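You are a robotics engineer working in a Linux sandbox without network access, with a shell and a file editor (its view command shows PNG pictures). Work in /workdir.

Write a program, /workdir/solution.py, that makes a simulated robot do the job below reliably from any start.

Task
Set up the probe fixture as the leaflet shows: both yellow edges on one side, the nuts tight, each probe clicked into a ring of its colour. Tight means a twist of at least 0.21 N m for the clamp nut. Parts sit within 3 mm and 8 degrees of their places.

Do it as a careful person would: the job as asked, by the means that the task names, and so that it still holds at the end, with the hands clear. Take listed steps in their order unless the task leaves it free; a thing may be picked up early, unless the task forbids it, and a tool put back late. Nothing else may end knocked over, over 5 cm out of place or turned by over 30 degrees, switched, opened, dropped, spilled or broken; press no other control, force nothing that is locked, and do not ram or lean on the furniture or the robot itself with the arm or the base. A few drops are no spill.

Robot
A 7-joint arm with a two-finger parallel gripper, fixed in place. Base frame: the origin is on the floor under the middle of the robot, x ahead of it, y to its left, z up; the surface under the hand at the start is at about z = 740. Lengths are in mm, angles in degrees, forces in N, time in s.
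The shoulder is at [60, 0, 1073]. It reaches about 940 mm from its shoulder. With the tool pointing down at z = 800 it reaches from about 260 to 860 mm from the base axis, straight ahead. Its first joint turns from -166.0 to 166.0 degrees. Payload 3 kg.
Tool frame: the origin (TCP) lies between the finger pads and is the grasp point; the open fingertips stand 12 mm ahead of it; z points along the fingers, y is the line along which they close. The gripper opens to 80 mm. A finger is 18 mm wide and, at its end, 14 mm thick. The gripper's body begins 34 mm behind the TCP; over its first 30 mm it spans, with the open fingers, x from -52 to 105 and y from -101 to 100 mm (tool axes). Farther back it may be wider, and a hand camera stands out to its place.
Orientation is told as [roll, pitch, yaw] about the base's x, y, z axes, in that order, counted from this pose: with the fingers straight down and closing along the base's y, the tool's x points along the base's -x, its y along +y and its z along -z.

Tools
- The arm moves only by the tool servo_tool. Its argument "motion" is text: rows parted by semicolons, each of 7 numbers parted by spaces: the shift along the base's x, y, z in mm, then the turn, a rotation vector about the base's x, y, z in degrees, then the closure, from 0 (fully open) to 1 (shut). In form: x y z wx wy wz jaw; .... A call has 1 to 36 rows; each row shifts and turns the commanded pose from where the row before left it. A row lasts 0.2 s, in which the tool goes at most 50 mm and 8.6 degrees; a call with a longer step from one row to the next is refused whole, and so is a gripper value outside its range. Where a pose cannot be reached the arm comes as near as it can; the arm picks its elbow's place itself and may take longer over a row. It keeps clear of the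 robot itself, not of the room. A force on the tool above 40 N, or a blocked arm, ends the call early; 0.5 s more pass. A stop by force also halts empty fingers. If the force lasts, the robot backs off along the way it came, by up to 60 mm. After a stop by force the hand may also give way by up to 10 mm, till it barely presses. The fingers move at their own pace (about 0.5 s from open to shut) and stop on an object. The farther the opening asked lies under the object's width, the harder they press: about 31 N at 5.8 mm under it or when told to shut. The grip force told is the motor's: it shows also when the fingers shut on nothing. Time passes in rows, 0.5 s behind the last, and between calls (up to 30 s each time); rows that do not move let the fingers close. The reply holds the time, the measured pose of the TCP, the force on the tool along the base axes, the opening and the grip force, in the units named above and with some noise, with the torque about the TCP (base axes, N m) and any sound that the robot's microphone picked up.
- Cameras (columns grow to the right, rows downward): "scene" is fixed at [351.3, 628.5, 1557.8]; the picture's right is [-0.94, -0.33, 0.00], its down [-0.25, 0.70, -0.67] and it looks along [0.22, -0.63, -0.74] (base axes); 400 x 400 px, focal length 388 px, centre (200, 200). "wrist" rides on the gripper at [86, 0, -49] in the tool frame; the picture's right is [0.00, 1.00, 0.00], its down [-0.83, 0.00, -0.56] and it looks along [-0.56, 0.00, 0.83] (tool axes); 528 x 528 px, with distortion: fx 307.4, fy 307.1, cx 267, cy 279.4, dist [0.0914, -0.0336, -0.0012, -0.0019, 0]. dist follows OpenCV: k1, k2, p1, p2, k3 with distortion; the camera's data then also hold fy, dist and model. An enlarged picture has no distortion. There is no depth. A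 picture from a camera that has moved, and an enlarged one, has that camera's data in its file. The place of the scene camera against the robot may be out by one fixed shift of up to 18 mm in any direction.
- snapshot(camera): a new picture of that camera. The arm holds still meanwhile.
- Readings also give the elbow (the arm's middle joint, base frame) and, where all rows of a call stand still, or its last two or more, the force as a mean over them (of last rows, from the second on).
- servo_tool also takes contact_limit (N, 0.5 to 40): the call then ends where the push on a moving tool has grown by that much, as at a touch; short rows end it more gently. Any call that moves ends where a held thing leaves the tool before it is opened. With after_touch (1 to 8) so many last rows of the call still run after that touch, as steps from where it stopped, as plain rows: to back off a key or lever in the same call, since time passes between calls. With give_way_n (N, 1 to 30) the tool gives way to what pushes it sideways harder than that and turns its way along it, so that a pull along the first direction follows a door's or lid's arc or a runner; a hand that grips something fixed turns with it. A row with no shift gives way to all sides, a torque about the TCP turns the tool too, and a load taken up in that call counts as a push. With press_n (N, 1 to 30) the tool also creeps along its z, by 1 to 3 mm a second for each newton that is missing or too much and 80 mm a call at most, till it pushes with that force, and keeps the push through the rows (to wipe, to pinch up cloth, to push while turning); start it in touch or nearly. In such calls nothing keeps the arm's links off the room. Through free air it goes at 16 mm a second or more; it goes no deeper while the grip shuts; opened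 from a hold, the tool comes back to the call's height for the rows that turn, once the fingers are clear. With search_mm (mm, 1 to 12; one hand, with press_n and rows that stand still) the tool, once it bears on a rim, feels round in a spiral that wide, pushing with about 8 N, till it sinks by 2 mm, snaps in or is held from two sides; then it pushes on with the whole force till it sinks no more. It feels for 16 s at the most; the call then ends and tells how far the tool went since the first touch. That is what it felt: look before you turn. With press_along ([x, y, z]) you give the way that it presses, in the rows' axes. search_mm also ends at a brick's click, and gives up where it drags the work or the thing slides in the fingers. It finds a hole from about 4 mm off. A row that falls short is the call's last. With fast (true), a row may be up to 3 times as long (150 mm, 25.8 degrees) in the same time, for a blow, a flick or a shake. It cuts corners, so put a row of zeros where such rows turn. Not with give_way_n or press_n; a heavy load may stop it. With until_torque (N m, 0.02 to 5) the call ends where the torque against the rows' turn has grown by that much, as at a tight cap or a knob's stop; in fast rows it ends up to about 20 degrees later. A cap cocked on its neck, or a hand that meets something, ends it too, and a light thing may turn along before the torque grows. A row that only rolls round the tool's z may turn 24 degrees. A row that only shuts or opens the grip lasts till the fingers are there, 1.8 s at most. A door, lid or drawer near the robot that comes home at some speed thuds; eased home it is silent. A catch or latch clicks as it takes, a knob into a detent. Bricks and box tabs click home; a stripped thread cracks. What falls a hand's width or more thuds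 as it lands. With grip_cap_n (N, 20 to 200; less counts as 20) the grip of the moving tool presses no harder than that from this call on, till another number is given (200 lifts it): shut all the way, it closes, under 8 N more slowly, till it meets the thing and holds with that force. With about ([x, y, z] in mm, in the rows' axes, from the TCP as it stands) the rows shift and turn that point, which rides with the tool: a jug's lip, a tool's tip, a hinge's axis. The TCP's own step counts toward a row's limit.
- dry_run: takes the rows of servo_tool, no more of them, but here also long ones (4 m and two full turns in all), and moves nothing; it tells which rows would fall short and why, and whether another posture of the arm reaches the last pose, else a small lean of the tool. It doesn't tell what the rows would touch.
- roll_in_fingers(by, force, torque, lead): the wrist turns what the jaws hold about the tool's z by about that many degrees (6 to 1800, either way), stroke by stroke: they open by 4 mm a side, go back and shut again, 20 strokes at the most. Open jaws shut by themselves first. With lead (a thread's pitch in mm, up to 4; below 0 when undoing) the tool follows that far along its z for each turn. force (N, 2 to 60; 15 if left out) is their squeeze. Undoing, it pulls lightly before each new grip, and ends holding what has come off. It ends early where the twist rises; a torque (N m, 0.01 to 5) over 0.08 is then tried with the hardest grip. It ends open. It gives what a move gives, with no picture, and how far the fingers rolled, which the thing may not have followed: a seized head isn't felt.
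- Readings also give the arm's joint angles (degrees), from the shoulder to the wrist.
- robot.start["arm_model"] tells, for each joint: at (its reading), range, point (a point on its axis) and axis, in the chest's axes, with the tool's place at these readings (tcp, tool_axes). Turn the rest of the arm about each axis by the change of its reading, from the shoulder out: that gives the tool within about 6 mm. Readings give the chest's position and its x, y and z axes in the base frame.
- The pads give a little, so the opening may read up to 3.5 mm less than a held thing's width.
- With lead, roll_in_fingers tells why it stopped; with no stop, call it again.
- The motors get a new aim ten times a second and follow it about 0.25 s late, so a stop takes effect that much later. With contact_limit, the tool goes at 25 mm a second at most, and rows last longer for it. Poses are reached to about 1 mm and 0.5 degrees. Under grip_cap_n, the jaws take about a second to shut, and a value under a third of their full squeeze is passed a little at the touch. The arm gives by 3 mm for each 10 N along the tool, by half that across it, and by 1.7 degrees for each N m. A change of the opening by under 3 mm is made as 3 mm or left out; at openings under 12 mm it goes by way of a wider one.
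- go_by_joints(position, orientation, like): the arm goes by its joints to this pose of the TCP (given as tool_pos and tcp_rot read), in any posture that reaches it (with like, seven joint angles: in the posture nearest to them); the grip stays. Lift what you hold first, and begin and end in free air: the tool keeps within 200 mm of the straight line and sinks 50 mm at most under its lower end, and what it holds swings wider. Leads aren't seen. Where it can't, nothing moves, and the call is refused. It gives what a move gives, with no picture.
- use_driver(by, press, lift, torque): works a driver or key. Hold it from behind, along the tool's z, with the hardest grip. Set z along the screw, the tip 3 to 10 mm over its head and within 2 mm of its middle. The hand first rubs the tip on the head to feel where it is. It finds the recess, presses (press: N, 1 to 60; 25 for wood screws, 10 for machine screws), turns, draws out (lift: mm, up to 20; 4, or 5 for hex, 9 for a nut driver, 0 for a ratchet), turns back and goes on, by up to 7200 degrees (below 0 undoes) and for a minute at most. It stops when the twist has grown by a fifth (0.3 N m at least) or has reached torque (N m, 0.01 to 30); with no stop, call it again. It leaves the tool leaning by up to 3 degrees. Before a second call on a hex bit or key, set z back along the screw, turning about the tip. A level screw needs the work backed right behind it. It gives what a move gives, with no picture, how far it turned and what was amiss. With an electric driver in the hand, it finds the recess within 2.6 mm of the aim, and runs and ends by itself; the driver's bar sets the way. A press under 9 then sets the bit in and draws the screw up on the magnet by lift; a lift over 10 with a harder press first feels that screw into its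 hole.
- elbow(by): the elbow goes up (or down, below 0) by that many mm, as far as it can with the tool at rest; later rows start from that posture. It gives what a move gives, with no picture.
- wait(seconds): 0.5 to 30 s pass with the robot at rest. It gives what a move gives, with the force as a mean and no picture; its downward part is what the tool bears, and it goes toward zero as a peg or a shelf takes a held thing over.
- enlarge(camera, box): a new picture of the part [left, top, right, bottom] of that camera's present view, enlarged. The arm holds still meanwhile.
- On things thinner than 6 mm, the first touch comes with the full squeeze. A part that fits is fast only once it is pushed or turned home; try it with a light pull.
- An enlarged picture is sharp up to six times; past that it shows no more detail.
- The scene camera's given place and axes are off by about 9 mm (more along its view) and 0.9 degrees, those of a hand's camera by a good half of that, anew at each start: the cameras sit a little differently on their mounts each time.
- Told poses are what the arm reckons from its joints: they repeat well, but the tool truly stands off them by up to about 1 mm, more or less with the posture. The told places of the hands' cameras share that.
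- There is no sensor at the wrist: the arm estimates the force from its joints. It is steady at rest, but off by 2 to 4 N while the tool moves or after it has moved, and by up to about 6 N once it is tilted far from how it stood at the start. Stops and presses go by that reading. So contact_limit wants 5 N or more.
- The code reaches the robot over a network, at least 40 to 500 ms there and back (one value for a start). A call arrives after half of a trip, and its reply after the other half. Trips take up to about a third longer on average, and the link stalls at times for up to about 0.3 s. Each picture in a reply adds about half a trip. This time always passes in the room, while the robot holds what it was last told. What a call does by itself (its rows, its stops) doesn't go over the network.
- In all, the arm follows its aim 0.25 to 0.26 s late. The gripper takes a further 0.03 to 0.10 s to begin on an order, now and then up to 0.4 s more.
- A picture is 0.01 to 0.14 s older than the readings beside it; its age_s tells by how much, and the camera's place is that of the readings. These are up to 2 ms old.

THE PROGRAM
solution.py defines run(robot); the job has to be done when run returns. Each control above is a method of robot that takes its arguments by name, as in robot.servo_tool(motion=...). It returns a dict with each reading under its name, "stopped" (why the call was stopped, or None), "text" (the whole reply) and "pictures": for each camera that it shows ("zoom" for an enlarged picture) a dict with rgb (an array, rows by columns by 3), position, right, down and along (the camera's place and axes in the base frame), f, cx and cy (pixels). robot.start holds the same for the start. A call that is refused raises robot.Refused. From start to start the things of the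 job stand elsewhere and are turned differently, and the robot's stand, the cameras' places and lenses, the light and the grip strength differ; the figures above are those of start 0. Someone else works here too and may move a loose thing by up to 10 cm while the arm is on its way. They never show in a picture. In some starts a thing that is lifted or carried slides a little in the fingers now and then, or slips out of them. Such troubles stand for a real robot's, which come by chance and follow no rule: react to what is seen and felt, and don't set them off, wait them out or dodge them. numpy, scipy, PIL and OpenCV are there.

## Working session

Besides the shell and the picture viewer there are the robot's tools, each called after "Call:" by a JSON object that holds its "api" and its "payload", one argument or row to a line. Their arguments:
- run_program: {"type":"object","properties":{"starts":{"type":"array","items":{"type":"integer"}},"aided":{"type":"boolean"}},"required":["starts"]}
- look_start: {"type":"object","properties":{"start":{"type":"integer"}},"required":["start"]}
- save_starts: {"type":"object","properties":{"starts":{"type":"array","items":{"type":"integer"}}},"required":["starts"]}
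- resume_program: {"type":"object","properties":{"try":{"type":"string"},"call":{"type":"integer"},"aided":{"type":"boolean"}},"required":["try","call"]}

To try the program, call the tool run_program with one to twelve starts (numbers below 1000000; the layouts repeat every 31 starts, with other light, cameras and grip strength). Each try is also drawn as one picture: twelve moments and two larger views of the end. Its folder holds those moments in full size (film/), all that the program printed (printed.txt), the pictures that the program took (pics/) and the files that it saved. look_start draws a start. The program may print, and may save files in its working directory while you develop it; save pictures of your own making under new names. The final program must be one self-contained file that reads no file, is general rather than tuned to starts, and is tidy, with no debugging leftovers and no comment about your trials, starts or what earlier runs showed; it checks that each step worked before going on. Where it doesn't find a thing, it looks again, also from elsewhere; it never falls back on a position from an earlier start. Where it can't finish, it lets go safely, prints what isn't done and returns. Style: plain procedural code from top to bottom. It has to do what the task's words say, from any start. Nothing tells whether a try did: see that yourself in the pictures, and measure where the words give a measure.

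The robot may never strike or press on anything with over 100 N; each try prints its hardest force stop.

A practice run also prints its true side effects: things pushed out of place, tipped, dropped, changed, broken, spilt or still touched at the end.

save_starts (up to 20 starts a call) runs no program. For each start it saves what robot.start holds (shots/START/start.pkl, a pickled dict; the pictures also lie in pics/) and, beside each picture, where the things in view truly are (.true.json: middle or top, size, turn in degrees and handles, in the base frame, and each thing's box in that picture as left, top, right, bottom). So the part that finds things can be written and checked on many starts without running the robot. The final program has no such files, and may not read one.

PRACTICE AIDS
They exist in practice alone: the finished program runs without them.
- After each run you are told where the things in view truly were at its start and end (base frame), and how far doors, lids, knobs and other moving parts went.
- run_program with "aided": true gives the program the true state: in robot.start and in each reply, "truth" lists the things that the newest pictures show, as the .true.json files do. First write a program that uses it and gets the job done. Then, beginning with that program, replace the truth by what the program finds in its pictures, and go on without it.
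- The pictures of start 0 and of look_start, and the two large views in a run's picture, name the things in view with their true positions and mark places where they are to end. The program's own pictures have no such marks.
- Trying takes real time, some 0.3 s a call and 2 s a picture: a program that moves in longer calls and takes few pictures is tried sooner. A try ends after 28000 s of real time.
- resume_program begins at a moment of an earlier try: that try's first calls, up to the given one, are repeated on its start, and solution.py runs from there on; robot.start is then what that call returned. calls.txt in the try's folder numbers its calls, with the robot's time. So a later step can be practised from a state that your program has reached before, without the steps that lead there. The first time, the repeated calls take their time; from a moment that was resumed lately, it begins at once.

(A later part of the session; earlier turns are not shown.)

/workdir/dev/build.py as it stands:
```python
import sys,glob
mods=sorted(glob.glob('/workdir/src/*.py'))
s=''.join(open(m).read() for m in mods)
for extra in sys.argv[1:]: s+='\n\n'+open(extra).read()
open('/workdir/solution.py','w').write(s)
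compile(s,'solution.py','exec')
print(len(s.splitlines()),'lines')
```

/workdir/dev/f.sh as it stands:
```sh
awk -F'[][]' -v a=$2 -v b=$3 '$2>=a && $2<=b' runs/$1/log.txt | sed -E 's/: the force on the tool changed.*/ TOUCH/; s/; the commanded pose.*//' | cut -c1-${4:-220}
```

```bash
cd /workdir && ls runs/025_start1/s0*.pkl | tr '\n' ' '; ls runs/025_start1/pics | grep -E "^6[34]"; cat runs/025_start1/pics/635_zoom.json; ls runs/025_start3/s0*.pkl | tr '\n' ' '; bash dev/f.sh 025_start21 664 720 | grep -E "pick |examine|TROUBLE|picked|measure"; bash dev/f.sh 025_start7 560 640 | grep -E "pick |examine|TROUBLE|picked|measure|servo"
```

```text
runs/025_start1/s0033.pkl runs/025_start1/s0059.pkl runs/025_start1/s0085.pkl runs/025_start1/s0110.pkl runs/025_start1/s0156.pkl runs/025_start1/s0234.pkl runs/025_start1/s0292.pkl runs/025_start1/s0513.pkl runs/025_start1/s0565.pkl runs/025_start1/s0617.pkl runs/025_start1/s0695.pkl runs/025_start1/s0744.pkl 638_zoom.json
638_zoom.png
644_zoom.json
644_zoom.png
647_zoom.json
647_zoom.png
runs/025_start3/s0037.pkl runs/025_start3/s0068.pkl runs/025_start3/s0119.pkl runs/025_start3/s0148.pkl runs/025_start3/s0176.pkl runs/025_start3/s0204.pkl runs/025_start3/s0231.pkl runs/025_start3/s0268.pkl runs/025_start3/s0326.pkl runs/025_start3/s0379.pkl runs/025_start3/s0426.pkl runs/025_start3/s0480.pkl runs/025_start3/s0530.pkl runs/025_start3/s0608.pkl runs/025_start3/s0662.pkl runs/025_start3/s0721.pkl runs/025_start3/s0800.pkl [684] examine probe blue True 0.86 [353.8   1.7  14.6] z[ 0.57  0.82 -0.01] yaw142.0
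[690] examine probe red True 0.79 [330.9   6.8  13.9] z[ 0.75 -0.66  0.01] yaw55.5
[690] pick probe cost 1.57 w 12 spare 1.2 hand [354.5 -14.2  22.7] z[ 0.1  -0.09 -0.99] yaw-41.6 ->  [ -40.  -137.6   14.4] z[ 0.   -0.13 -0.99] yaw-89.4
[693]  fit pick probe 0.97 d [-0.5   0.04 -0.  ] w [ 0. -0.  0.]
[699]  picked w 10.3 F [2.3, 0.9, 0.3] 34.7
[702]  fit measure_grip probe 0.98 d [ 0.18 -0.03  1.11] w [-0.   0.1  0.1]
[711] examine probe red True 0.86 [ -39.8 -104.9    6. ] z[ 0.01 -1.    0.01] yaw174.2
[711] pick probe cost 6.73 w 45 spare 4.9 hand [370.9  17.2  21.8] z[-0. -0. -1.] yaw-35.0 ->  [  73.6 -140.1   13.5] z[-0. -0. -1.] yaw-89.4
[714]  fit pick probe 0.96 d [-0.34 -0.12  0.01] w [0.  0.  0.2]
[720]  picked w 43.9 F [1.7, 0.6, 1.2] 34.3
[566] examine probe grey False 0.52 [321.7 -50.6  12.2] z[-0.28 -0.96  0.05] yaw71.3
[572] examine probe grey False 0.46 [ 173.7 -134.8    5.9] z[-0.2   0.98  0.01] yaw-78.4
[578] examine probe grey False 0.43 [353.3 -85.5  14.2] z[-1.   -0.01  0.  ] yaw-42.7
[587] examine probe grey True 0.89 [315.3 -70.7  13.8] z[ 0.3   0.95 -0.  ] yaw88.5
[587] pick probe cost 10.39 w 4 spare -0.3 hand [314.5 -73.6  21.6] z[-0. -0. -1.] yaw72.5 ->  [  63.9 -107.4   13.6] z[-0. -0. -1.] yaw-59.7
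[591]  fit pick probe 0.97 d [0.54 0.23 0.02] w [0.  0.  0.2]
[595]    servo_tool {'contact_limit': 8} z 767.9 F [0.7, -2.1, 1.2] w 7.3 stopped in row 9 TOUCH
[599] TROUBLE in pick the fingers met something beside the probe hand [331.1 -29.9 283.8] z[ 0.06  0.09 -0.99] yaw56.2 [-32.2, 14.8, -1.9, 107.6, 0.8, 51.8, -180.5]
[609] examine probe grey True 0.84 [315.8 -70.4  14.1] z[ 0.29  0.95 -0.01] yaw75.3
[609] pick probe cost 9.46 w 4 spare 0.5 hand [316.  -69.5  23.6] z[-0.08 -0.26 -0.96] yaw72.8 ->  [  65.7 -110.6   15.3] z[-0.13  0.22 -0.97] yaw-59.6
[613]  fit pick probe 0.98 d [-0.23  0.47  0.  ] w [-0.  -0.1  0. ]
[617]    servo_tool {'contact_limit': 8} z 764.8 F [-0.1, 1.1, 1.4] w 7.3 
[619]  picked w 2.8 F [1.1, 0.4, 1.2] 34.7
[622]  fit measure_grip probe 0.94 d [0.31 0.04 0.3 ] w [0.  0.4 0. ]
[623]    servo_tool {'contact_limit': 8} z 756.8 F [1.0, 2.1, 2.0] w 2.8 
[631] examine probe grey True 0.89 [  66.6 -109.6    5.8] z[ 0.5  -0.87  0.  ] yaw100.7
[631] pick probe cost 3.73 w 12 spare 9 hand [  85.6 -142.8   16.5] z[-0.35  0.61 -0.71] yaw119.8 ->  [ 38.2  27.2 113.3] z[-0.35 -0.61 -0.71] yaw60.4
[634]  fit pick probe 0.9 d [-0.67  0.43  0.01] w [-0.   0.   0.2]
[638]    servo_tool {'contact_limit': 8} z 757.3 F [2.5, 1.8, 2.0] w 23.8 
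[640]  picked w 10.5 F [1.0, 2.9, 3.0] 34.8cat: runs/025_start1/pics/635_zoom.json: No such file or directory
```

```bash
cd /workdir && wc -l src/* && python dev/build.py dev/log.py && wc -l solution.py && cat dev/log.py && free -m
```

```text
   11 src/00_head.py
  166 src/10_geom.py
   55 src/20_parts.py
  148 src/30_arm.py
  188 src/40_camera.py
  170 src/50_detect.py
  143 src/55_room.py
  291 src/60_look.py
  197 src/65_plan.py
  400 src/70_job.py
 1769 total
1864 lines
1864 solution.py
import pickle,time,sys,traceback
from PIL import Image
np.set_printoptions(suppress=True,precision=2,linewidth=200)
LOG=open('log.txt','w') if __name__!='offline' else sys.stdout
DV=SimpleNamespace(n=0,views=[],truth={},t0=time.time())
def L(*a):
    print(f'[{DV.n}]',*a,file=LOG); LOG.flush()
def loc(T):
    b=getattr(S,'base',None)
    Q=inverse(b.pose)@T if b else T
    return f'{Q[:3,3].round(1)} z{Q[:3,2].round(3)} yaw{bearing(Q[:3,0]):.1f}'
class Spy:
    def __init__(s,r): s.r=r; s.start=r.start; s.Refused=r.Refused
    def __getattr__(s,name):
        f=getattr(s.r,name)
        def call(**k):
            r=f(**k); DV.n+=1
            o={a:b for a,b in k.items() if a!='motion'}
            if name=='go_by_joints': L('   joints',k['like'],r['joint angles'],r['stopped'])
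            elif name=='enlarge': DV.raw=r['pictures']['zoom']['rgb']
            elif name=='dry_run':
                if 'short' in r['text']: L('   dry',r['text'][:300])
            elif o or r.get('stopped') or 'sound' in r['text'] or 'hear' in r['text']:
                std=('t:','tool_pos','tcp_rot','contact_force','ft_torque','gripper_width','finger_force','joint angles','elbow','chest','joints allow')
                extra=' | '.join(l for l in r['text'].split('\n') if l and not l.startswith(std))
                L('  ',name,o,'z',r['tool_pos'][2],'F',r['contact_force'],'w',r['gripper_width'],extra[:400])
            return r
        return call
def wrap(name,after):
    f=globals()[name]
    def g(*a,**k):
        try: r=f(*a,**k)
        except (Trouble,S.robot.Refused) as e:
            if not getattr(e,'told',0): L('TROUBLE in',name,e,'hand',loc(hand()),S.reading['joint angles']); e.told=1
            raise
        after(r,*a,**k); return r
    globals()[name]=g
def _take(v,*a,**k):
    v.raw=DV.raw; v.n=DV.n; DV.views=DV.views[-2:]+[v]
    pickle.dump({**vars(v),'image':cv2.imencode('.png',v.raw)[1],'raw':None},open(f'v{v.n:04d}.pkl','wb'))
wrap('take',_take)
def overlay(v,items,name):
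    im=cv2.resize(v.raw,None,fx=1.5,fy=1.5,interpolation=cv2.INTER_CUBIC); eye=camera(v)[:3,3]
    for kind,pose in items:
        p,_=visible_edges(MODELS[kind],carry(inverse(pose),eye),.6 if kind in MIDDLES else 2)
        for q in np.round((project(v,carry(pose,p))+.5)*1.5-.5).astype(int):
            if 0<=q[0]<792 and 0<=q[1]<792: im[q[1],q[0]]=(0,255,0)
    Image.fromarray(im).save(f'o{v.n:03d}_{name}.jpg',quality=90)
def allthings(): return [(t.kind,t.pose) for t in S.things if t.kind!='leaflet']
def _fit(r,kind,pose,views,*a,**k):
    who=sys._getframe(2).f_code.co_name
    if who in('judged','calibrate','find_base','find_board','<listcomp>') or who=='measure_grip' and r[1]<.3: return
    if who=='examine': L(' board',(r[0][:3,3]-pose[:3,3]).round(1),round(r[1],2)); return
    if who=='line_up': L(' guide',kind,(r[0][:3,3]-pose[:3,3]).round(2),round(r[1],2)); overlay(views[0],[(kind,r[0]),(S.held.kind,S.held.pose)],'insert'); return
    if who=='<genexpr>': who='confirm'
    m=MIDDLES.get(kind,(0,0,0)); d=carry(r[0],m)-carry(pose,m); w=turn_between(pose,r[0])
    if who=='measure_grip': R=hand()[:3,:3]; d=d@R; w=w@R
    L(' fit',who,kind,round(r[1],2),'d',d.round(2),'w',w.round(1)); overlay(views[0],[(kind,r[0])],who)
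wrap('fit',_fit)
wrap('calibrate',lambda r,b,o:L('calibrate',b.pose[:3,3].round(1),round(bearing(b.pose[:3,0]),2),S.mount_error[:3,3].round(1)))
wrap('find_leaflet',lambda r,v:L('leaflet',loc(S.things[-1].pose)))
def _survey(r,*a,**k):
    L('survey',carry(inverse(S.base.pose),a[0]).round(),*a[1:],' '.join(f'{t.colour or t.kind}:{100*t.merit:.0f}' for t in S.things if t.loose)); overlay(DV.views[-1],allthings(),'survey')
wrap('survey',_survey)
def _ex(r,t):
    L('examine',t.kind,t.colour,r,round(t.merit,2),loc(t.pose))
    for v in DV.views[-2:]: overlay(v,allthings()+[(t.kind,t.pose)],'examine')
wrap('examine',_ex)
_pick=pick
def pick(thing,plan):
    L('pick',thing.kind,'cost',round(plan.cost,2),'w',plan.width,'spare',round(plan.spare,1),'hand',loc(plan.hand),'-> ',loc(plan.goal@inverse(plan.source)@plan.hand))
    return _pick(thing,plan)
wrap('pick',lambda r,*a:L(' picked w',S.reading['gripper_width'],'F',S.reading['contact_force'],S.reading['finger_force']))
wrap('settle',lambda r,g:L(' settle',(hand()[:3,3]-g[:3,3]).round(2),turn_between(g,hand()).round(2)))
wrap('sink',lambda r,a,e:L(' sink',r,'left',round(hand()[2,3]-a[2,3],1),'off',(hand()[:2,3]-a[:2,3]).round(2)))
wrap('insert',lambda r,g,*a:L(' inserted, left',round((hand()@S.grip)[2,3]-g[2,3],2)))
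wrap('confirm',lambda r,t,s:L(' confirmed',t.kind,loc(t.pose),'cpu',round(time.process_time()),'real',round(time.time()-DV.t0),'t',S.reading['t']))
for n in ('travel','fetch','mount','locate','line_up','put_down','look','screw_on','plug','set_down','get_bearings','recover','hover'): wrap(n,lambda *a,**k:None)
def dump(name='state.pkl'):
    pickle.dump({k:v for k,v in vars(S).items() if k not in('robot','signatures')},open(name,'wb'))
_attempt=attempt
def attempt(step,*a):
    r=_attempt(step,*a); dump(f's{DV.n:04d}.pkl'); L('== done',a[0] if a and isinstance(a[0],str) else 'nut' if a else 'bearings'); return r
def resume(robot,path):
    import os
    vars(S).update(pickle.load(open(path,'rb'))); S.robot=Spy(robot); S.signatures={}; S.reading=robot.start; S.opening=globals().get('OPENING',S.opening)
    DV.n=int(os.path.basename(path)[1:5])

_run=run
def run(robot):
    try: _run(Spy(robot)); L('END')
    except Exception: L(traceback.format_exc()); print(traceback.format_exc()[-600:])
    dump('end.pkl'); import resource; L('memory',resource.getrusage(resource.RUSAGE_SELF).ru_maxrss//1000)
               total        used        free      shared  buff/cache   available
Mem:            3984         388        3124          13         704        3596
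Swap:              0           0           0
```

```bash
cd /workdir && cat src/00_head.py src/10_geom.py src/20_parts.py src/30_arm.py
```

```text
"""Sets up the probe fixture as its leaflet shows."""

from collections import Counter, namedtuple
from functools import lru_cache
from itertools import product
from types import SimpleNamespace

import cv2
import numpy as np
from scipy.spatial.transform import Rotation

# ---------------------------------------------------------------- geometry

X, Y, Z = np.eye(3)
DOWN = np.diag([-1.0, 1.0, -1.0])


def unit(v):
    v = np.asarray(v, float)
    return v / (np.linalg.norm(v, axis=-1, keepdims=True) + 1e-12)


def turn(vector):
    """Rotation matrix of a rotation vector in degrees."""
    return cv2.Rodrigues(np.radians(np.asarray(vector, float)))[0]


def turn_between(a, b):
    """Rotation vector, in degrees, that takes the axes a to the axes b."""
    return Rotation.from_matrix(b[:3, :3] @ a[:3, :3].T).as_rotvec(degrees=True)


def angle(a, b):
    return float(np.degrees(np.arccos(np.clip(unit(a) @ unit(b), -1, 1))))


def bearing(v):
    return float(np.degrees(np.arctan2(v[1], v[0])))


def frame(place=(0, 0, 0), axes=np.eye(3)):
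    T = np.eye(4)
    T[:3, :3], T[:3, 3] = axes, place
    return T


def flat_frame(x, y, z, yaw):
    return frame((x, y, z), turn(Z * yaw))


def axis_frame(place, axis):
    """A frame whose z is the given axis and whose y is level."""
    axis = unit(axis)
    side = unit(np.cross(Z, axis)) if abs(axis[2]) < 0.9999 else unit(np.cross(axis, X))
    return frame(place, np.column_stack([np.cross(side, axis), side, axis]))


def inverse(T):
    return frame(-T[:3, :3].T @ T[:3, 3], T[:3, :3].T)


def carry(T, points):
    return np.asarray(points, float) @ T[:3, :3].T + T[:3, 3]


def shifted(T, by):
    return frame(T[:3, 3] + by, T[:3, :3])


def nudged(T, step):
    """T shifted by step[:3] and turned about its own origin by step[3:]."""
    return frame(T[:3, 3] + step[:3], turn(step[3:]) @ T[:3, :3])


# ---------------------------------------------------------------- solids

Solid = namedtuple("Solid", "round colour middle half")


def block(colour, xs, ys, zs):
    span = np.sort(np.array([xs, ys, zs], float))
    return Solid(False, colour, span.mean(1), (span[:, 1] - span[:, 0]) / 2)


def rod(colour, radius, zs, x=0.0, y=0.0):
    return Solid(True, colour, np.array([x, y, np.mean(zs)]),
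                 np.array([radius, radius, abs(zs[1] - zs[0]) / 2]))


def disc(colour, radius, z, x=0.0, y=0.0):
    """A round mark, or the mouth of a hole, on a face at height z."""
    return rod(colour, radius, (z - 0.02, z + 0.02), x, y)


def distance_to(solid, points):
    """Signed distance of points from a solid."""
    q = points - solid.middle
    if solid.round:
        q = np.stack([np.hypot(q[..., 0], q[..., 1]), q[..., 2]], -1)
    q = np.abs(q) - solid.half[-q.shape[-1]:]
    return np.linalg.norm(np.maximum(q, 0), axis=-1) + np.minimum(q.max(-1), 0)


def entry(solid, eye, points, grow=0.0):
    """Where the rays from eye (0) through points (1) enter a solid; inf if they miss it."""
    o, d, half = eye - solid.middle, points - eye, solid.half + grow
    d = np.where(np.abs(d) < 1e-9, 1e-9, d)
    a, b = (-half - o) / d, (half - o) / d
    near, far = np.minimum(a, b), np.maximum(a, b)
    if solid.round:
        dd = d[:, 0] ** 2 + d[:, 1] ** 2
        mid = -(d[:, :2] @ o[:2]) / dd
        reach = mid ** 2 - (o[:2] @ o[:2] - half[0] ** 2) / dd
        root = np.where(reach > 0, np.sqrt(np.abs(reach)), -1.0)
        near[:, 0], far[:, 0] = mid - root, mid + root
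    near, far = near.max(1), far.min(1)
    return np.where((near < far) & (far > 0), near, np.inf)


def hidden(solids, eye, points, grow):
    covered = np.zeros(len(points), bool)
    for solid in solids:
        if solid.half.min() > 0.3:
            covered |= entry(solid, eye, points, grow) < 1
    return covered


def spread(half, step):
    count = max(1, int(round(2 * half / step)))
    return ((np.arange(count) + 0.5) / count * 2 - 1) * half


def solid_edges(solid, eye, step):
    """Points on a solid's edges and on its outline as seen from eye, and their directions."""
    points, ways = [], []
    half = solid.half
    ends = [(-h, h) if h > 0.3 else (0.0,) for h in half]
    if solid.round:
        a = spread(np.pi, min(step / half[0], 0.5))
        radial = np.column_stack([np.cos(a), np.sin(a), 0 * a])
        for z in ends[2]:
            points.append(radial * half[0] + Z * z)
            ways.append(np.cross(Z, radial))
        to_eye = eye - solid.middle
        away = np.hypot(to_eye[0], to_eye[1])
        if half[2] > 0.3 and away > 1.5 * half[0]:
            for side in (-1, 1):
                a = np.arctan2(to_eye[1], to_eye[0]) + side * np.arccos(half[0] / away)
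                along = spread(half[2], step)[:, None] * Z
                points.append(along + half[0] * np.array([np.cos(a), np.sin(a), 0]))
                ways.append(np.tile(Z, (len(along), 1)))
    else:
        axes = np.eye(3)
        for i in np.flatnonzero(half > 0.3):
            j, k = (i + 1) % 3, (i + 2) % 3
            along = spread(half[i], step)[:, None] * axes[i]
            for a, b in product(ends[j], ends[k]):
                points.append(along + a * axes[j] + b * axes[k])
                ways.append(np.tile(axes[i], (len(along), 1)))
    return np.vstack(points) + solid.middle, np.vstack(ways)


def visible_edges(solids, eye, step):
    """The edges of a model that an eye sees, in the model's own frame."""
    points, ways = [], []
    for solid in solids:
        if solid.colour:
            p, w = solid_edges(solid, eye, step)
            keep = np.ones(len(p), bool)
            for other in solids:
                if other is not solid and other.colour == solid.colour:
                    keep &= distance_to(other, p) > 0.1
            points.append(p[keep])
            ways.append(w[keep])
    points, ways = np.vstack(points), np.vstack(ways)
    seen = ~hidden(solids, eye, points, -0.15) & (np.abs(np.sum(unit(points - eye) * ways, 1)) < 0.95)
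    return points[seen], ways[seen]

# ---------------------------------------------------------------- the things of the job
# Each has its origin in the middle of its foot and its z upward, as it stands in the fixture.
# The base's x runs from left to right and its yellow edge is at -y.

SIDES = (-1, 1)
POST_X, POST_TOP, DOWEL_X, DOWEL_TOP, DECK = 86.0, 110.0, 54.5, 26.0, 14.0
PLATE_FOOT, PLATE_TOP, PIN_LENGTH, PROBE_LENGTH, BOARD_TOP = 84.0, 94.0, 19.0, 45.0, 8.0
RINGS = [("grey", -33, 18), ("black", -33, 0), ("brown", -33, -18),
         ("grey", 33, 18), ("black", 33, 0), ("brown", 33, -18),
         ("blue", 0, 14), ("red", 0, -14)]
SOCKETS = list(product((-84, -28, 28, 84), (-86, -24)))
BOARD = [block("board", (-119.5, 119.5), (-139.5, 139.5), (0, BOARD_TOP)),
         block("label", (-60, 60), (-135, -124), (7.98, 8.02))]

MODELS = {
    "base": [block("steel", (-104.4, 104.4), (-54, 54), (0, DECK)),
             block("yellow", (-60, 60), (-55.25, -47.9), (2.4, DECK + 0.5)),
             block("label", (-55.1, 55.1), (42.1, 52.4), (DECK + 0.1, DECK + 0.14))]
    + [rod("post", 3.9, (DECK, POST_TOP - 2), s * POST_X) for s in SIDES]
    + [rod("dowel", 2.4, (DECK, DOWEL_TOP - 0.5), s * DOWEL_X, t * 22) for s in SIDES for t in SIDES],
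    "board": BOARD,
    "nest board": BOARD
    + [block("white", (x - 5, x + 5), (60, 136), (8, 20)) for x in (-60, 60)]
    + [rod("white", 3.5, (8, 22), x, 5) for x in (-87, -31)],
    "probe board": BOARD
    + [rod("white", 8, (8, 28), x, y) for x, y in SOCKETS]
    + [disc("hole", 2.4, 28, x, y) for x, y in SOCKETS],
    "leaflet": [block("paper", (-210, 210), (0, 300), (-0.04, 0)),
                block("steel", (60.5, 191), (11, 79.5), (0, 0.04)),
                block("tan", (63, 188.5), (27.5, 63), (0.1, 0.14)),
                block(None, (-212, 212), (-3, 302), (-200, -0.2))],
    "jaw": [block("white", (-10, 10), (-37, 37), (0, 20))]
    + [block("white", (10, 23.7), (s * 28.7, s * 36.9), (0.7, 19.2)) for s in SIDES]
    + [disc("hole", 3.5, z, 0, s * 22) for s in SIDES for z in (0, 20)],
    "unit": [block("black", (-43.3, 43.3), (-27.1, 27.1), (0, 36.8)),
             block("grey", (-43.1, 43.1), (-27.5, 27.5), (36.8, 57.4)),
             block("yellow", (-32, 32), (-27.7, -27.6), (40, 55))]
    + [disc("brass", 4.6, 59, x, y) for _, x, y in RINGS],
    "tube": [rod("grey", 9, (0, 70)), disc("hole", 4.5, 0), disc("hole", 4.5, 70)],
    "plate": [block("tan", (-100, 100), (-28, 28), (0, 10))]
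    + [disc("hole", 4.45, 10, s * POST_X) for s in SIDES]
    + [disc(colour, 8.35, 10, x, y) for colour, x, y in RINGS]
    + [disc("core", 3.85, 10.01, x, y) for _, x, y in RINGS],
    "nut": [rod("brass", 14, (6, 17)), rod("brass", 8.4, (0, 6)),
            disc("hole", 4.3, 0), disc("hole", 4.3, 17)],
    "probe": [rod("body", 6, (PIN_LENGTH, 42.2)), disc("body", 6, 42.2), rod("body", 5, (42.2, PROBE_LENGTH)),
              disc("brass", 2.5, PROBE_LENGTH), rod("brass", 2, (2.3, PIN_LENGTH)), rod("brass", 0.9, (0.2, 2.3))],
    "pads": [block("pad", xs, np.multiply(s, ys), zs) for s in SIDES for xs, ys, zs in (
        ((9, 9), (49.4, 49.4), (-4, 10)), ((9, 9), (42, 47.5), (12, 12)), ((-9, -9), (41, 46), (-5.5, -5.5)),
        ((-7, 7), (48, 48), (-5.5, -5.5)), ((-9, -9), (40, 40), (-5, 0)))],
}
MIDDLES = {"jaw": (3, 0, 10), "unit": (0, 0, 29), "tube": (0, 0, 35), "plate": (0, 0, 5),
           "nut": (0, 0, 10), "probe": (0, 0, 29)}
ROUND = ("tube", "nut", "probe")

# ---------------------------------------------------------------- the arm

UPPER_ARM, FOREARM, FOREARM_BEND, WRIST_OFFSET, HAND_LENGTH = 326.6, 392.8, 12.1, 88.0, 207.0
FULL_OPENING = 80.0
HAND_BODY = [block(None, (-24, 24), (-102, 102), (-55, -34)),
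             block(None, (-33, 33), (-102, 102), (-160, -55)),
             block(None, (-53, -30), (-18, 18), (-87, -45)),
             block(None, (30, 78), (-8, 8), (-103, -70)),
             block(None, (76, 104), (-15, 15), (-89, -52)),
             block(None, (104, 116), (-15, 15), (-82, -60)),
             rod(None, 50, (-255, -105))]

S = SimpleNamespace()


class Trouble(Exception):
    """A step did not go as it should."""


def keep(reply):
    if "tool_pos" in reply:
        S.reading = reply
    return reply


def told_hand():
    axes = Rotation.from_euler("xyz", S.reading["tcp_rot"], degrees=True).as_matrix() @ DOWN
    return frame(S.reading["tool_pos"], axes)


def hand():
    """The tool's pose in the frame in which the hand camera measures."""
    return nudged(told_hand(), S.reading_offset)


def outward(place):
    return bearing(place - S.shoulder)


def distance_out(place):
    return np.hypot(*(place - S.shoulder)[:2])


def attitude(yaw, lean=(0, 0, 0)):
    return turn(lean) @ turn(Z * yaw) @ DOWN


def yaw_and_lean(T, twist):
    """Splits a pose's axes; the yaw is counted so that the last joint stands near twist."""
    lean = unit(np.cross(-Z, T[:3, 2])) * angle(-Z, T[:3, 2])
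    yaw = bearing((turn(-lean) @ T[:3, :3] @ DOWN)[:, 0])
    return yaw + 360 * round((outward(T[:3, 3]) + twist - yaw) / 360), lean


def posture(T):
    """The easiest way for the arm to hold a pose: strain (inf if none), twist, wrist centre."""
    x, y, z = T[:3, :3].T
    twist = np.tile(np.arange(-106.0, 197.0, 3.0), 2)
    branch = np.repeat([-1, 1], len(twist) // 2)
    crank = np.outer(np.cos(np.radians(twist)), x) + np.outer(np.sin(np.radians(twist)), y)
    wrist = T[:3, 3] - HAND_LENGTH * z + WRIST_OFFSET * crank
    span = np.linalg.norm(wrist - S.shoulder, axis=1)
    line = unit(wrist - S.shoulder)
    below = unit(line * line[:, 2:] - Z)
    aside = np.cross(line, below)
    hinge = np.cross(z, crank)
    bend = np.arccos(np.clip((span ** 2 + FOREARM ** 2 - UPPER_ARM ** 2) / (2 * span * FOREARM), -1, 1))
    bend += np.radians(FOREARM_BEND)
    a, b, c = (np.sum(v * hinge, 1) for v in (below, aside, line))
    ratio = -c / np.tan(bend) / (np.hypot(a, b) + 1e-9)
    swing = np.arctan2(b, a) + branch * np.arccos(np.clip(ratio, -1, 1))
    swing = (swing + np.pi) % (2 * np.pi) - np.pi
    across = below * np.cos(swing)[:, None] + aside * np.sin(swing)[:, None]
    forearm = line * np.cos(bend)[:, None] + across * np.sin(bend)[:, None]
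    flex = np.degrees(np.arctan2(-np.sum(forearm * crank, 1), forearm @ z))
    roll = np.degrees(np.arccos(np.clip(np.sum(np.cross(line, across) * hinge, 1), -1, 1)))
    strain = (np.abs(swing) + np.maximum(span - 690, 0) / 20 + np.maximum(5 - flex, 0) / 25
              + np.maximum(roll - 90, 0) / 60 + np.maximum(np.abs(twist - 45) - 130, 0) / 40
              + np.maximum(330 - np.linalg.norm((wrist - S.shoulder)[:, :2], axis=1), 0) / 150)
    able = ((np.abs(ratio) <= 1) & (span < 714) & (span > 240) & (flex > -22) & (flex < 160)
            & (roll < 140) & (np.abs(swing) < 1.1))
    strain = np.where(able, strain, np.inf)
    best = strain.argmin()
    return strain[best], twist[best], wrist[best]


def skirting(start, goal, count):
    """Places on the straight line between two poses, but not too near the robot."""
    places = np.linspace(start[:3, 3], goal[:3, 3], count + 1)
    radial = (places - S.shoulder) * [1, 1, 0]
    out = np.linalg.norm(radial, axis=1, keepdims=True)
    return places + unit(radial) * np.maximum(min(out[0, 0], out[-1, 0], 400) - out, 0)


def way(poses, step=40.0, swing=8.0):
    """Poses, a row apart, that lead from the hand's pose through the given ones, with a rest at each."""
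    at = hand()
    yaw, lean = yaw_and_lean(at, -S.reading["joint angles"][6])
    path = [at]
    for goal in poses:
        if np.allclose(goal, at):
            continue
        path += path[-1:] if len(path) > 1 else []
        strain, twist, _ = posture(goal)
        if not np.isfinite(strain) or np.linalg.norm(turn_between(at, goal)) < 20:
            twist = yaw - outward(at[:3, 3])
        goal_yaw, goal_lean = yaw_and_lean(goal, twist)
        turning = abs(goal_yaw - yaw) + np.linalg.norm(goal_lean - lean)
        length = 50 * np.linalg.norm(np.diff(skirting(at, goal, 50), axis=0), axis=1).max()
        count = int(max(length / step, turning / swing)) + 1
        for place, k in zip(skirting(at, goal, count)[1:], np.arange(1, count + 1) / count):
            path.append(frame(place, attitude(yaw + k * (goal_yaw - yaw), lean + k * (goal_lean - lean))))
        at, yaw, lean = goal, goal_yaw, goal_lean
    return path if len(path) > 1 else path * 2


def rows(path):
    closure = 1 - S.opening / FULL_OPENING
    steps = [[*(b[:3, 3] - a[:3, 3]), *turn_between(a, b), closure] for a, b in zip(path, path[1:])]
    return ";".join(" ".join(f"{value:.4f}" for value in step) for step in steps)


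def follow(path, **options):
    for first in range(0, len(path) - 1, 36):
        reply = keep(S.robot.servo_tool(motion=rows(path[first:first + 37]), **options))
        if reply["stopped"]:
            break
    return reply


def move(*poses, step=40.0, swing=8.0, **options):
    return follow(way(poses, step, swing), **options)


def stay(count=1, **options):
    return follow([np.eye(4)] * (count + 1), **options)


def set_fingers(opening):
    S.opening = float(np.clip(opening, 0, FULL_OPENING))
    stay()
    return S.reading["gripper_width"]


def finger_solids(opening, play=0.0):
    return [block(None, (-half, half), (s * opening / 2, s * (opening / 2 + play + thick)), zs)
            for s in SIDES for half, thick, zs in ((9, 15, (-7, 12)), (10, 21, (-15, -7)), (11, 28, (-34, -15)))]
```

```bash
cd /workdir && cat src/40_camera.py src/50_detect.py
```

```text
# ---------------------------------------------------------------- the hand camera

MOUNT = frame((86.0, 0.0, -48.6), np.column_stack([Y, turn(Y * -34.22) @ -X, turn(Y * -34.22) @ Z]))


def make_view(picture):
    axes = Rotation.from_matrix(np.column_stack([picture[k] for k in ("right", "down", "along")]))
    image = cv2.GaussianBlur(picture["rgb"].astype(np.float32), (0, 0), 0.9)
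    return SimpleNamespace(image=image, told=frame(picture["position"], axes.as_matrix()),
                           f=picture["f"], centre=np.array([picture["cx"], picture["cy"]]) - 0.5,
                           opening=S.reading["gripper_width"], told_hand=told_hand())


def camera(view):
    return view.told @ S.mount_error


def hand_in(view):
    return view.told @ inverse(MOUNT)


def project(view, points):
    q = carry(inverse(camera(view)), points)
    return q[..., :2] / np.maximum(q[..., 2:], 1.0) * view.f + view.centre


def in_picture(view, pixels, border=2.0):
    return ((pixels > border) & (pixels < len(view.image) - 1 - border)).all(-1)


def sample(image, pixels):
    return cv2.remap(image, np.asarray(pixels, np.float32), None, cv2.INTER_LINEAR,
                     borderMode=cv2.BORDER_REPLICATE)


def take(points=None):
    """An enlarged picture that holds the given points, or the whole field of the camera."""
    lens, size = S.lens, len(S.lens["rgb"])
    corner, side = np.zeros(2), size
    if points is not None:
        q = carry(inverse(hand() @ MOUNT @ S.mount_error), points)
        pixels = np.clip(q[:, :2] / np.maximum(q[:, 2:], 1.0) * lens["f"] + [lens["cx"], lens["cy"]], 0, size)
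        side = np.clip(np.ptp(pixels, axis=0).max(), size / 6, size)
        corner = np.clip((pixels.min(0) + pixels.max(0) - side) / 2, 0, size - side)
    left, top, side = int(corner[0]), int(corner[1]), int(side)
    view = make_view(S.robot.enlarge(camera="wrist", box=[left, top, left + side, top + side])["pictures"]["zoom"])
    seen, told = hand_in(view), told_hand()
    S.reading_offset = np.concatenate([seen[:3, 3] - told[:3, 3], turn_between(told, seen)])
    return view


def around(place, radius):
    return place + radius * np.vstack([np.eye(3), -np.eye(3), unit([[s, t, 0] for s in SIDES for t in SIDES])])


def viewpoint(place, distance, heading, slant, off_fingers):
    """The hand's pose for looking at a place along a heading, slant degrees off the plumb line."""
    axes = turn(Z * heading) @ turn(Y * (off_fingers - slant)) @ DOWN
    ray = turn(Y * -off_fingers) @ Z
    return frame(place - axes @ (MOUNT[:3, 3] + distance * ray), axes)


# ---------------------------------------------------------------- fitting models to pictures

def covered(models, eye, points):
    """Which points are hidden from an eye by some models, each with its pose."""
    lost = np.zeros(len(points), bool)
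    for solids, pose in models:
        back = inverse(pose)
        lost |= hidden(solids, carry(back, eye), carry(back, points), -0.3 if solids[0].colour else 0.7)
    return lost


def unobstructed(view, points, others):
    """Which points the camera sees past the fingers and the other things."""
    return ~covered([(finger_solids(view.opening), hand_in(view))] + others, camera(view)[:3, 3], points)


def contrast(change, colour):
    """A change of colour, in which a change of hue counts for more than mere shading."""
    colour = colour + 8
    shading = colour * (np.sum(change * colour, -1) / np.sum(colour * colour, -1))[..., None]
    return shading + 3 * (change - shading)


def edge_maps(image):
    """Twelve maps of how strongly edges of each direction show in a picture."""
    down, right = (contrast(cv2.Sobel(image, cv2.CV_32F, k, 1 - k) / 4, image) for k in (0, 1))
    cos2, sin2 = np.sum(down ** 2 - right ** 2, -1), np.sum(2 * down * right, -1)
    power = np.hypot(cos2, sin2) + 1e-6
    strength = power / (power + 16.0 ** 2)
    agree = [np.maximum((cos2 * np.cos(a) + sin2 * np.sin(a)) / power, 0) for a in np.arange(12) * np.pi / 6]
    return [(strength * a ** 2).astype(np.float32) for a in agree]


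def edge_bin(along):
    """Which of the twelve maps holds edges that run this way (rows, columns)."""
    return np.round(np.arctan2(along[:, 0], -along[:, 1]) * 12 / np.pi).astype(int) % 12


def best_shift(view, pixels, along, roam):
    """The shift of an outline, up to roam pixels, that lays it best on the picture's edges."""
    shrink = min(1.0, 8 / roam)
    small = cv2.resize(view.image, None, fx=shrink, fy=shrink, interpolation=cv2.INTER_AREA)
    cells = np.round((pixels[:, ::-1] + 0.5) * shrink - 0.5).astype(int).clip(0, len(small) - 1)
    maps = np.pad(np.array(edge_maps(small)), ((0, 0), (8, 8), (8, 8)))
    score = sum(maps[k, i:i + 17, j:j + 17] for k, (i, j) in zip(edge_bin(along[:, ::-1]), cells))
    away = np.hypot(*np.mgrid[-8:9, -8:9]) / (roam * shrink)
    score = cv2.GaussianBlur(score, (0, 0), 0.7) * (1 - 0.15 * away ** 2) * (away < 1.2)
    return (np.array(np.unravel_index(score.argmax(), score.shape))[::-1] - 8) / shrink


def match_edges(view, solids, pose, reach, others, roam):
    """Seeks the picture's edge within reach (mm) of each edge point of a model.

    The whole outline is first shifted by up to roam (mm). Gives the points, the normals of the planes
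    through the lens and the edges found, and how clear each edge is, from 0 to 1.
    """
    eye = camera(view)[:3, 3]
    size = max(2 * s.half.max() for s in solids)
    points, ways = visible_edges(solids, carry(inverse(pose), eye), np.clip(size / 35, 1.0, 4.0))
    world = carry(pose, points)
    scale = view.f / np.linalg.norm(carry(pose, solids[0].middle) - eye)
    span = np.clip(reach * scale, 2.0, 45.0)
    pixels = project(view, world)
    seen = in_picture(view, pixels, 4) & (solids is MODELS["pads"] or unobstructed(view, world, others))
    if seen.sum() < 8:
        return np.zeros((0, 3)), np.zeros((0, 3)), np.zeros(0)
    points, pixels = points[seen], pixels[seen]
    along = unit(project(view, carry(pose, points + 0.1 * ways[seen])) - pixels)
    if roam:
        pixels = pixels + best_shift(view, pixels, along, roam * scale)
    across = along[:, ::-1] * [1, -1]
    offsets = np.arange(-span - 2, span + 2.1, 0.5)
    line = pixels[:, None] + across[:, None] * offsets[:, None]
    profile = np.mean([sample(view.image, line + k * along[:, None]) for k in (-2, 0, 2)], 0)
    slope = np.linalg.norm(contrast(profile[:, 4:] - profile[:, :-4], profile[:, 2:-2]), axis=2)
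    offsets = offsets[2:-2]
    peak = (slope[:, 1:-1] >= slope[:, 2:]) & (slope[:, 1:-1] > slope[:, :-2])
    merit = peak * np.minimum(slope[:, 1:-1], 120) ** 0.75 * np.exp(-(offsets[1:-1] / span) ** 2)
    best, row = merit.argmax(1) + 1, np.arange(len(points))
    before, top, after = (slope[row, best + k] for k in (-1, 0, 1))
    offset = offsets[best] + 0.25 * np.clip((before - after) / np.minimum(before - 2 * top + after, -1e-6), -1, 1)
    found = (pixels + across * offset[:, None] - view.centre) / view.f
    normals = unit(np.column_stack([across, -np.sum(across * found, 1)]))
    return points, normals, np.clip((top - 5) / 14, 0, 1) * (merit.max(1) > 0)


def fit(kind, pose, views, slack, reaches, others=(), roam=0.0, mount_slack=(0,) * 6):
    """Moves a model till its edges lie on those in the pictures.

    slack tells how far the pose may be out: three shifts and three turns, in the world's axes
    or as a 6 x n matrix of ways to move. Gives the pose and the share of the edges that were met.
    """
    solids = MODELS[kind]
    middle = frame(solids[0].middle)
    pose = pose @ middle
    ways = np.diag(slack) if np.ndim(slack) == 1 else np.asarray(slack)
    count = ways.shape[1]
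    mount_ways = np.diag(mount_slack)
    moved = np.zeros(count + 6)
    for reach in reaches:
        matches = [match_edges(view, solids, pose @ inverse(middle), reach, list(others), roam) for view in views]
        clear = np.concatenate([m[2] for m in matches])
        if len(clear) < 8:
            return pose @ inverse(middle), 0.0
        for bound in np.array([1, 0.3, 0, 0, 0]) * roam + 0.15 + reach / 4:
            misses, slopes = [], []
            for view, (points, normals, _) in zip(views, matches):
                world, lens = carry(pose, points - middle[:3, 3]), camera(view)
                normals = normals @ lens[:3, :3].T
                misses.append(np.sum((world - lens[:3, 3]) * normals, 1))
                of_thing = np.hstack([normals, np.radians(np.cross(world - pose[:3, 3], normals))])
                of_lens = -np.hstack([normals @ lens[:3, :3],
                                      np.radians(np.cross(world - lens[:3, 3], normals)) @ lens[:3, :3]])
                slopes.append(np.hstack([of_thing @ ways, of_lens @ mount_ways]))
            miss, slope = np.concatenate(misses), np.vstack(slopes)
            weight = clear / (1 + (miss / bound) ** 2)
            step = -np.linalg.solve(slope.T @ (slope * weight[:, None]) + np.eye(count + 6),
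                                    slope.T @ (miss * weight) + moved)
            moved += step
            pose = nudged(pose, ways @ step[:count])
            S.mount_error = S.mount_error @ nudged(np.eye(4), mount_ways @ step[count:])
        roam = 0.0
    grain = max(np.linalg.norm(pose[:3, 3] - view.told[:3, 3]) / view.f for view in views)
    met = np.minimum(2 * clear, 1) * np.exp(-(miss / (0.5 + 0.6 * grain)) ** 4)
    return pose @ inverse(middle), float(met.mean())

# ---------------------------------------------------------------- spotting things in a picture
# Colours are told against the table's own: (warmth, greenness, log brightness) and their spreads.

COLOURS = {
    "yellow": ((1.3, 0.3, -0.25), (0.5, 0.25, 0.6)),
    "steel": ((-0.1, 0.0, -0.3), (0.15, 0.1, 0.7)),
    "board": ((-0.84, -0.1, -0.75), (0.25, 0.07, 0.6)),
    "white": ((0.0, -0.005, 0.17), (0.14, 0.08, 0.4)),
    "tan": ((0.32, 0.06, -0.1), (0.14, 0.07, 0.5)),
    "brass": ((0.65, 0.11, -0.35), (0.33, 0.09, 0.7)),
    "hole": ((0.0, 0.0, -1.8), (1.2, 0.35, 1.2)),
    "grey": ((-0.1, -0.02, -0.33), (0.22, 0.08, 0.5)),
    "black": ((-0.06, -0.03, -1.35), (0.25, 0.12, 0.55)),
    "brown": ((0.62, -0.12, -0.88), (0.28, 0.11, 0.6)),
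    "blue": ((-1.08, -0.21, -0.6), (0.26, 0.08, 0.55)),
    "red": ((1.22, -0.58, -0.7), (0.45, 0.25, 0.6)),
}
PROBE_COLOURS = ("grey", "black", "brown", "blue", "red")


def tones(rgb):
    rgb = (rgb + 4) / (S.table_colour + 4)
    red, green, blue = np.moveaxis(rgb, -1, 0)
    light = rgb.mean(-1)
    return np.stack([(red - blue) / light, (green - (red + blue) / 2) / light, np.log(light)], -1).astype(np.float32)


def likeness(tone, colour):
    middle, width = np.float32(COLOURS[colour])
    return 1 / (1 + np.sum(((tone - middle) / width) ** 2, -1) ** 2)


def plain_colour(image):
    """The colour of the table: of the brighter half of a picture, but for the blue boards."""
    pixels = image.reshape(-1, 3)[::7].astype(float)
    grey = pixels[pixels[:, 2] <= max(1.7, np.percentile(pixels[:, 2] / (pixels[:, 0] + 1), 5)) * (pixels[:, 0] + 1)]
    return np.median(grey[grey.sum(1) >= np.median(grey.sum(1))], axis=0)


def on_level(eye, points, height):
    """Where the rays from an eye through points meet a level plane."""
    return eye + (points - eye) * (height - eye[2]) / (points[..., 2:] - eye[2])


def chart(view, middle, half, grain):
    """A picture laid out on the level plane through middle, with maps of its edges by direction."""
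    ticks = np.arange(-half, half + grain / 4, grain / 2)
    grid = middle + np.stack(np.broadcast_arrays(ticks[:, None], ticks[None], 0.0), -1)
    pixels = project(view, grid)
    image = cv2.GaussianBlur(sample(view.image, pixels), (0, 0), 0.6)
    inside = in_picture(view, pixels[::2, ::2])
    cues = {k: cv2.dilate(edges[::2, ::2] * inside, np.ones((3, 3), np.uint8))
            for k, edges in enumerate(edge_maps(image))}
    tone = tones(image[::2, ::2])
    for colour in COLOURS:
        cues[colour] = (likeness(tone, colour) * inside).astype(np.float32)
    return SimpleNamespace(cues=cues, corner=grid[0, 0], grain=grain, middle=middle, eye=camera(view)[:3, 3])


def surface(solids, eye, points):
    """What the rays from an eye through points meet first: the places and their colours."""
    depth = np.array([entry(solid, eye, points) for solid in solids])
    hit = np.isfinite(depth.min(0))
    colours = np.array([solid.colour for solid in solids])[depth.argmin(0)]
    return eye + (points - eye)[hit] * depth.min(0)[hit, None], colours[hit]


def thinned(items, count):
    return items[np.linspace(0, len(items) - 1, min(count, len(items))).astype(int)]


def signature(kind, up, level, band):
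    """The edges and colours that a thing shows from above, within a band about a level."""
    solids = MODELS[kind]
    eye = solids[0].middle + up * 1e5
    points, ways = visible_edges(solids, eye, 1.0)
    near = thinned(np.flatnonzero(np.abs(points @ up - level) <= band), 60)
    sides = axis_frame(np.zeros(3), up)[:3, :2]
    flat = points @ sides
    probes = np.random.default_rng(0).uniform(flat.min(0), flat.max(0), (4000, 2)) @ sides.T
    places, colours = surface(solids, eye, probes)
    inner = np.min(np.linalg.norm((places @ sides)[:, None] - flat, axis=2), 1) > 1.0
    inner &= np.abs(places @ up - level) <= band
    patches = {c: places[inner & (colours == c)][:14] for c in COLOURS if np.any(inner & (colours == c))}
    return points[near], ways[near], patches


def sweep(sheet, sign, poses, centre):
    """For each place on a chart, how well a signature matches in the best of the given poses."""
    points, ways, patches = sign
    size = len(sheet.cues[0])
    pad = int(1.6 * np.linalg.norm(points - centre, axis=1).max() / sheet.grain) + 2
    cues = {key: np.pad(sheet.cues[key], pad) for key in [*range(12), *patches]}
    best, which = np.zeros((size, size), np.float32), np.zeros((size, size), int)

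    def total(keys, cells):
        summed = np.zeros((size, size), np.float32)
        for key, (i, j) in zip(keys, np.clip(np.round(cells).astype(int) + pad, 0, 2 * pad)):
            summed += cues[key][i:i + size, j:j + size]
        return summed / len(cells)

    for index, pose in enumerate(poses):
        placed = shifted(pose, on_level(sheet.eye, sheet.middle, carry(pose, centre)[2]) - carry(pose, centre))

        def cells(p):
            return (on_level(sheet.eye, carry(placed, p), sheet.middle[2]) - sheet.middle)[:, :2] / sheet.grain

        along = cells(points + ways) - cells(points)
        score = total(edge_bin(along), cells(points))
        for colour, places in patches.items():
            score *= (0.1 + 0.9 * total([colour] * len(places), cells(places))) ** (1 / len(patches))
        which[score > best] = index
        best = np.maximum(best, score)
    return best, which


def spot(sheet, kind, up, level, band, poses, count, least):
    """The most likely poses of a thing on a chart: the given poses, moved to where they match."""
    key = (kind, tuple(np.round(up, 2)))
    if key not in S.signatures:
        S.signatures[key] = signature(kind, up, level, band)
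    centre = S.signatures[key][0].mean(0)
    best, which = sweep(sheet, S.signatures[key], poses, centre)
    peaks = np.argwhere((best >= cv2.dilate(best, np.ones((7, 7), np.uint8))) & (best > least))
    found = []
    for i, j in sorted(peaks, key=lambda cell: -best[tuple(cell)])[:count]:
        pose = poses[which[i, j]]
        here = carry(pose, centre)
        there = on_level(sheet.eye, sheet.corner + sheet.grain * np.array([i, j, 0]), here[2])
        found.append((float(best[i, j]), shifted(pose, there - here)))
    return found


def colour_match(kind, pose, views, others=()):
    """How well a thing's faces show their colours, and the colour of a probe's body."""
    solids = MODELS[kind]
    spots = np.random.default_rng(0).uniform(-0.6, 0.6, (40, 3))
    spots = np.vstack([solid.middle + spots * solid.half for solid in solids])
    tone, colours = np.zeros((0, 3)), np.zeros(0, str)
    for view in views:
        places, names = surface(solids, carry(inverse(pose), camera(view)[:3, 3]), spots)
        pixels = project(view, carry(pose, places))
        seen = in_picture(view, pixels) & unobstructed(view, carry(pose, places), list(others))
        tone = np.vstack([tone, tones(sample(view.image, pixels[None])[0])[seen]])
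        colours = np.append(colours, names[seen])
    shares = [likeness(tone[colours == c], c).mean() for c in COLOURS if np.sum(colours == c) > 4]
    body = None
    if np.sum(colours == "body") > 4:
        share, body = max((likeness(tone[colours == "body"], c).mean(), c) for c in PROBE_COLOURS)
        shares.append(share)
    return (float(np.exp(np.mean(np.log(np.add(shares, 0.02))))) if shares else 0.0), body


def turned_about(pose, step, span=360):
    return [frame(axes=turn(Z * yaw)) @ pose for yaw in np.arange(0, span, step)]


def likely_headings():
    """Headings to look along for the fixture, first those where the scene camera sees the blue boards."""
    picture = S.robot.start["pictures"]["scene"]
    S.table_colour = plain_colour(picture["rgb"])
    rows_at, columns_at = np.nonzero(likeness(tones(picture["rgb"].astype(float)), "board") > 0.5)
    rays = (np.outer(columns_at - picture["cx"], picture["right"])
            + np.outer(rows_at - picture["cy"], picture["down"]) + picture["f"] * picture["along"])
    places = on_level(picture["position"], picture["position"] + rays, S.table)
    area = np.linalg.norm(places - picture["position"], axis=1) ** 3
    area *= np.abs(np.linalg.norm((places - S.shoulder)[:, :2], axis=1) - 680) < 260
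    first = float(np.clip(bearing(area @ (places - S.shoulder)), -90, 90))
    return [h for h in first + np.array([0, 35, -35, 70, -70, 105, -105]) if abs(h) < 125]
```

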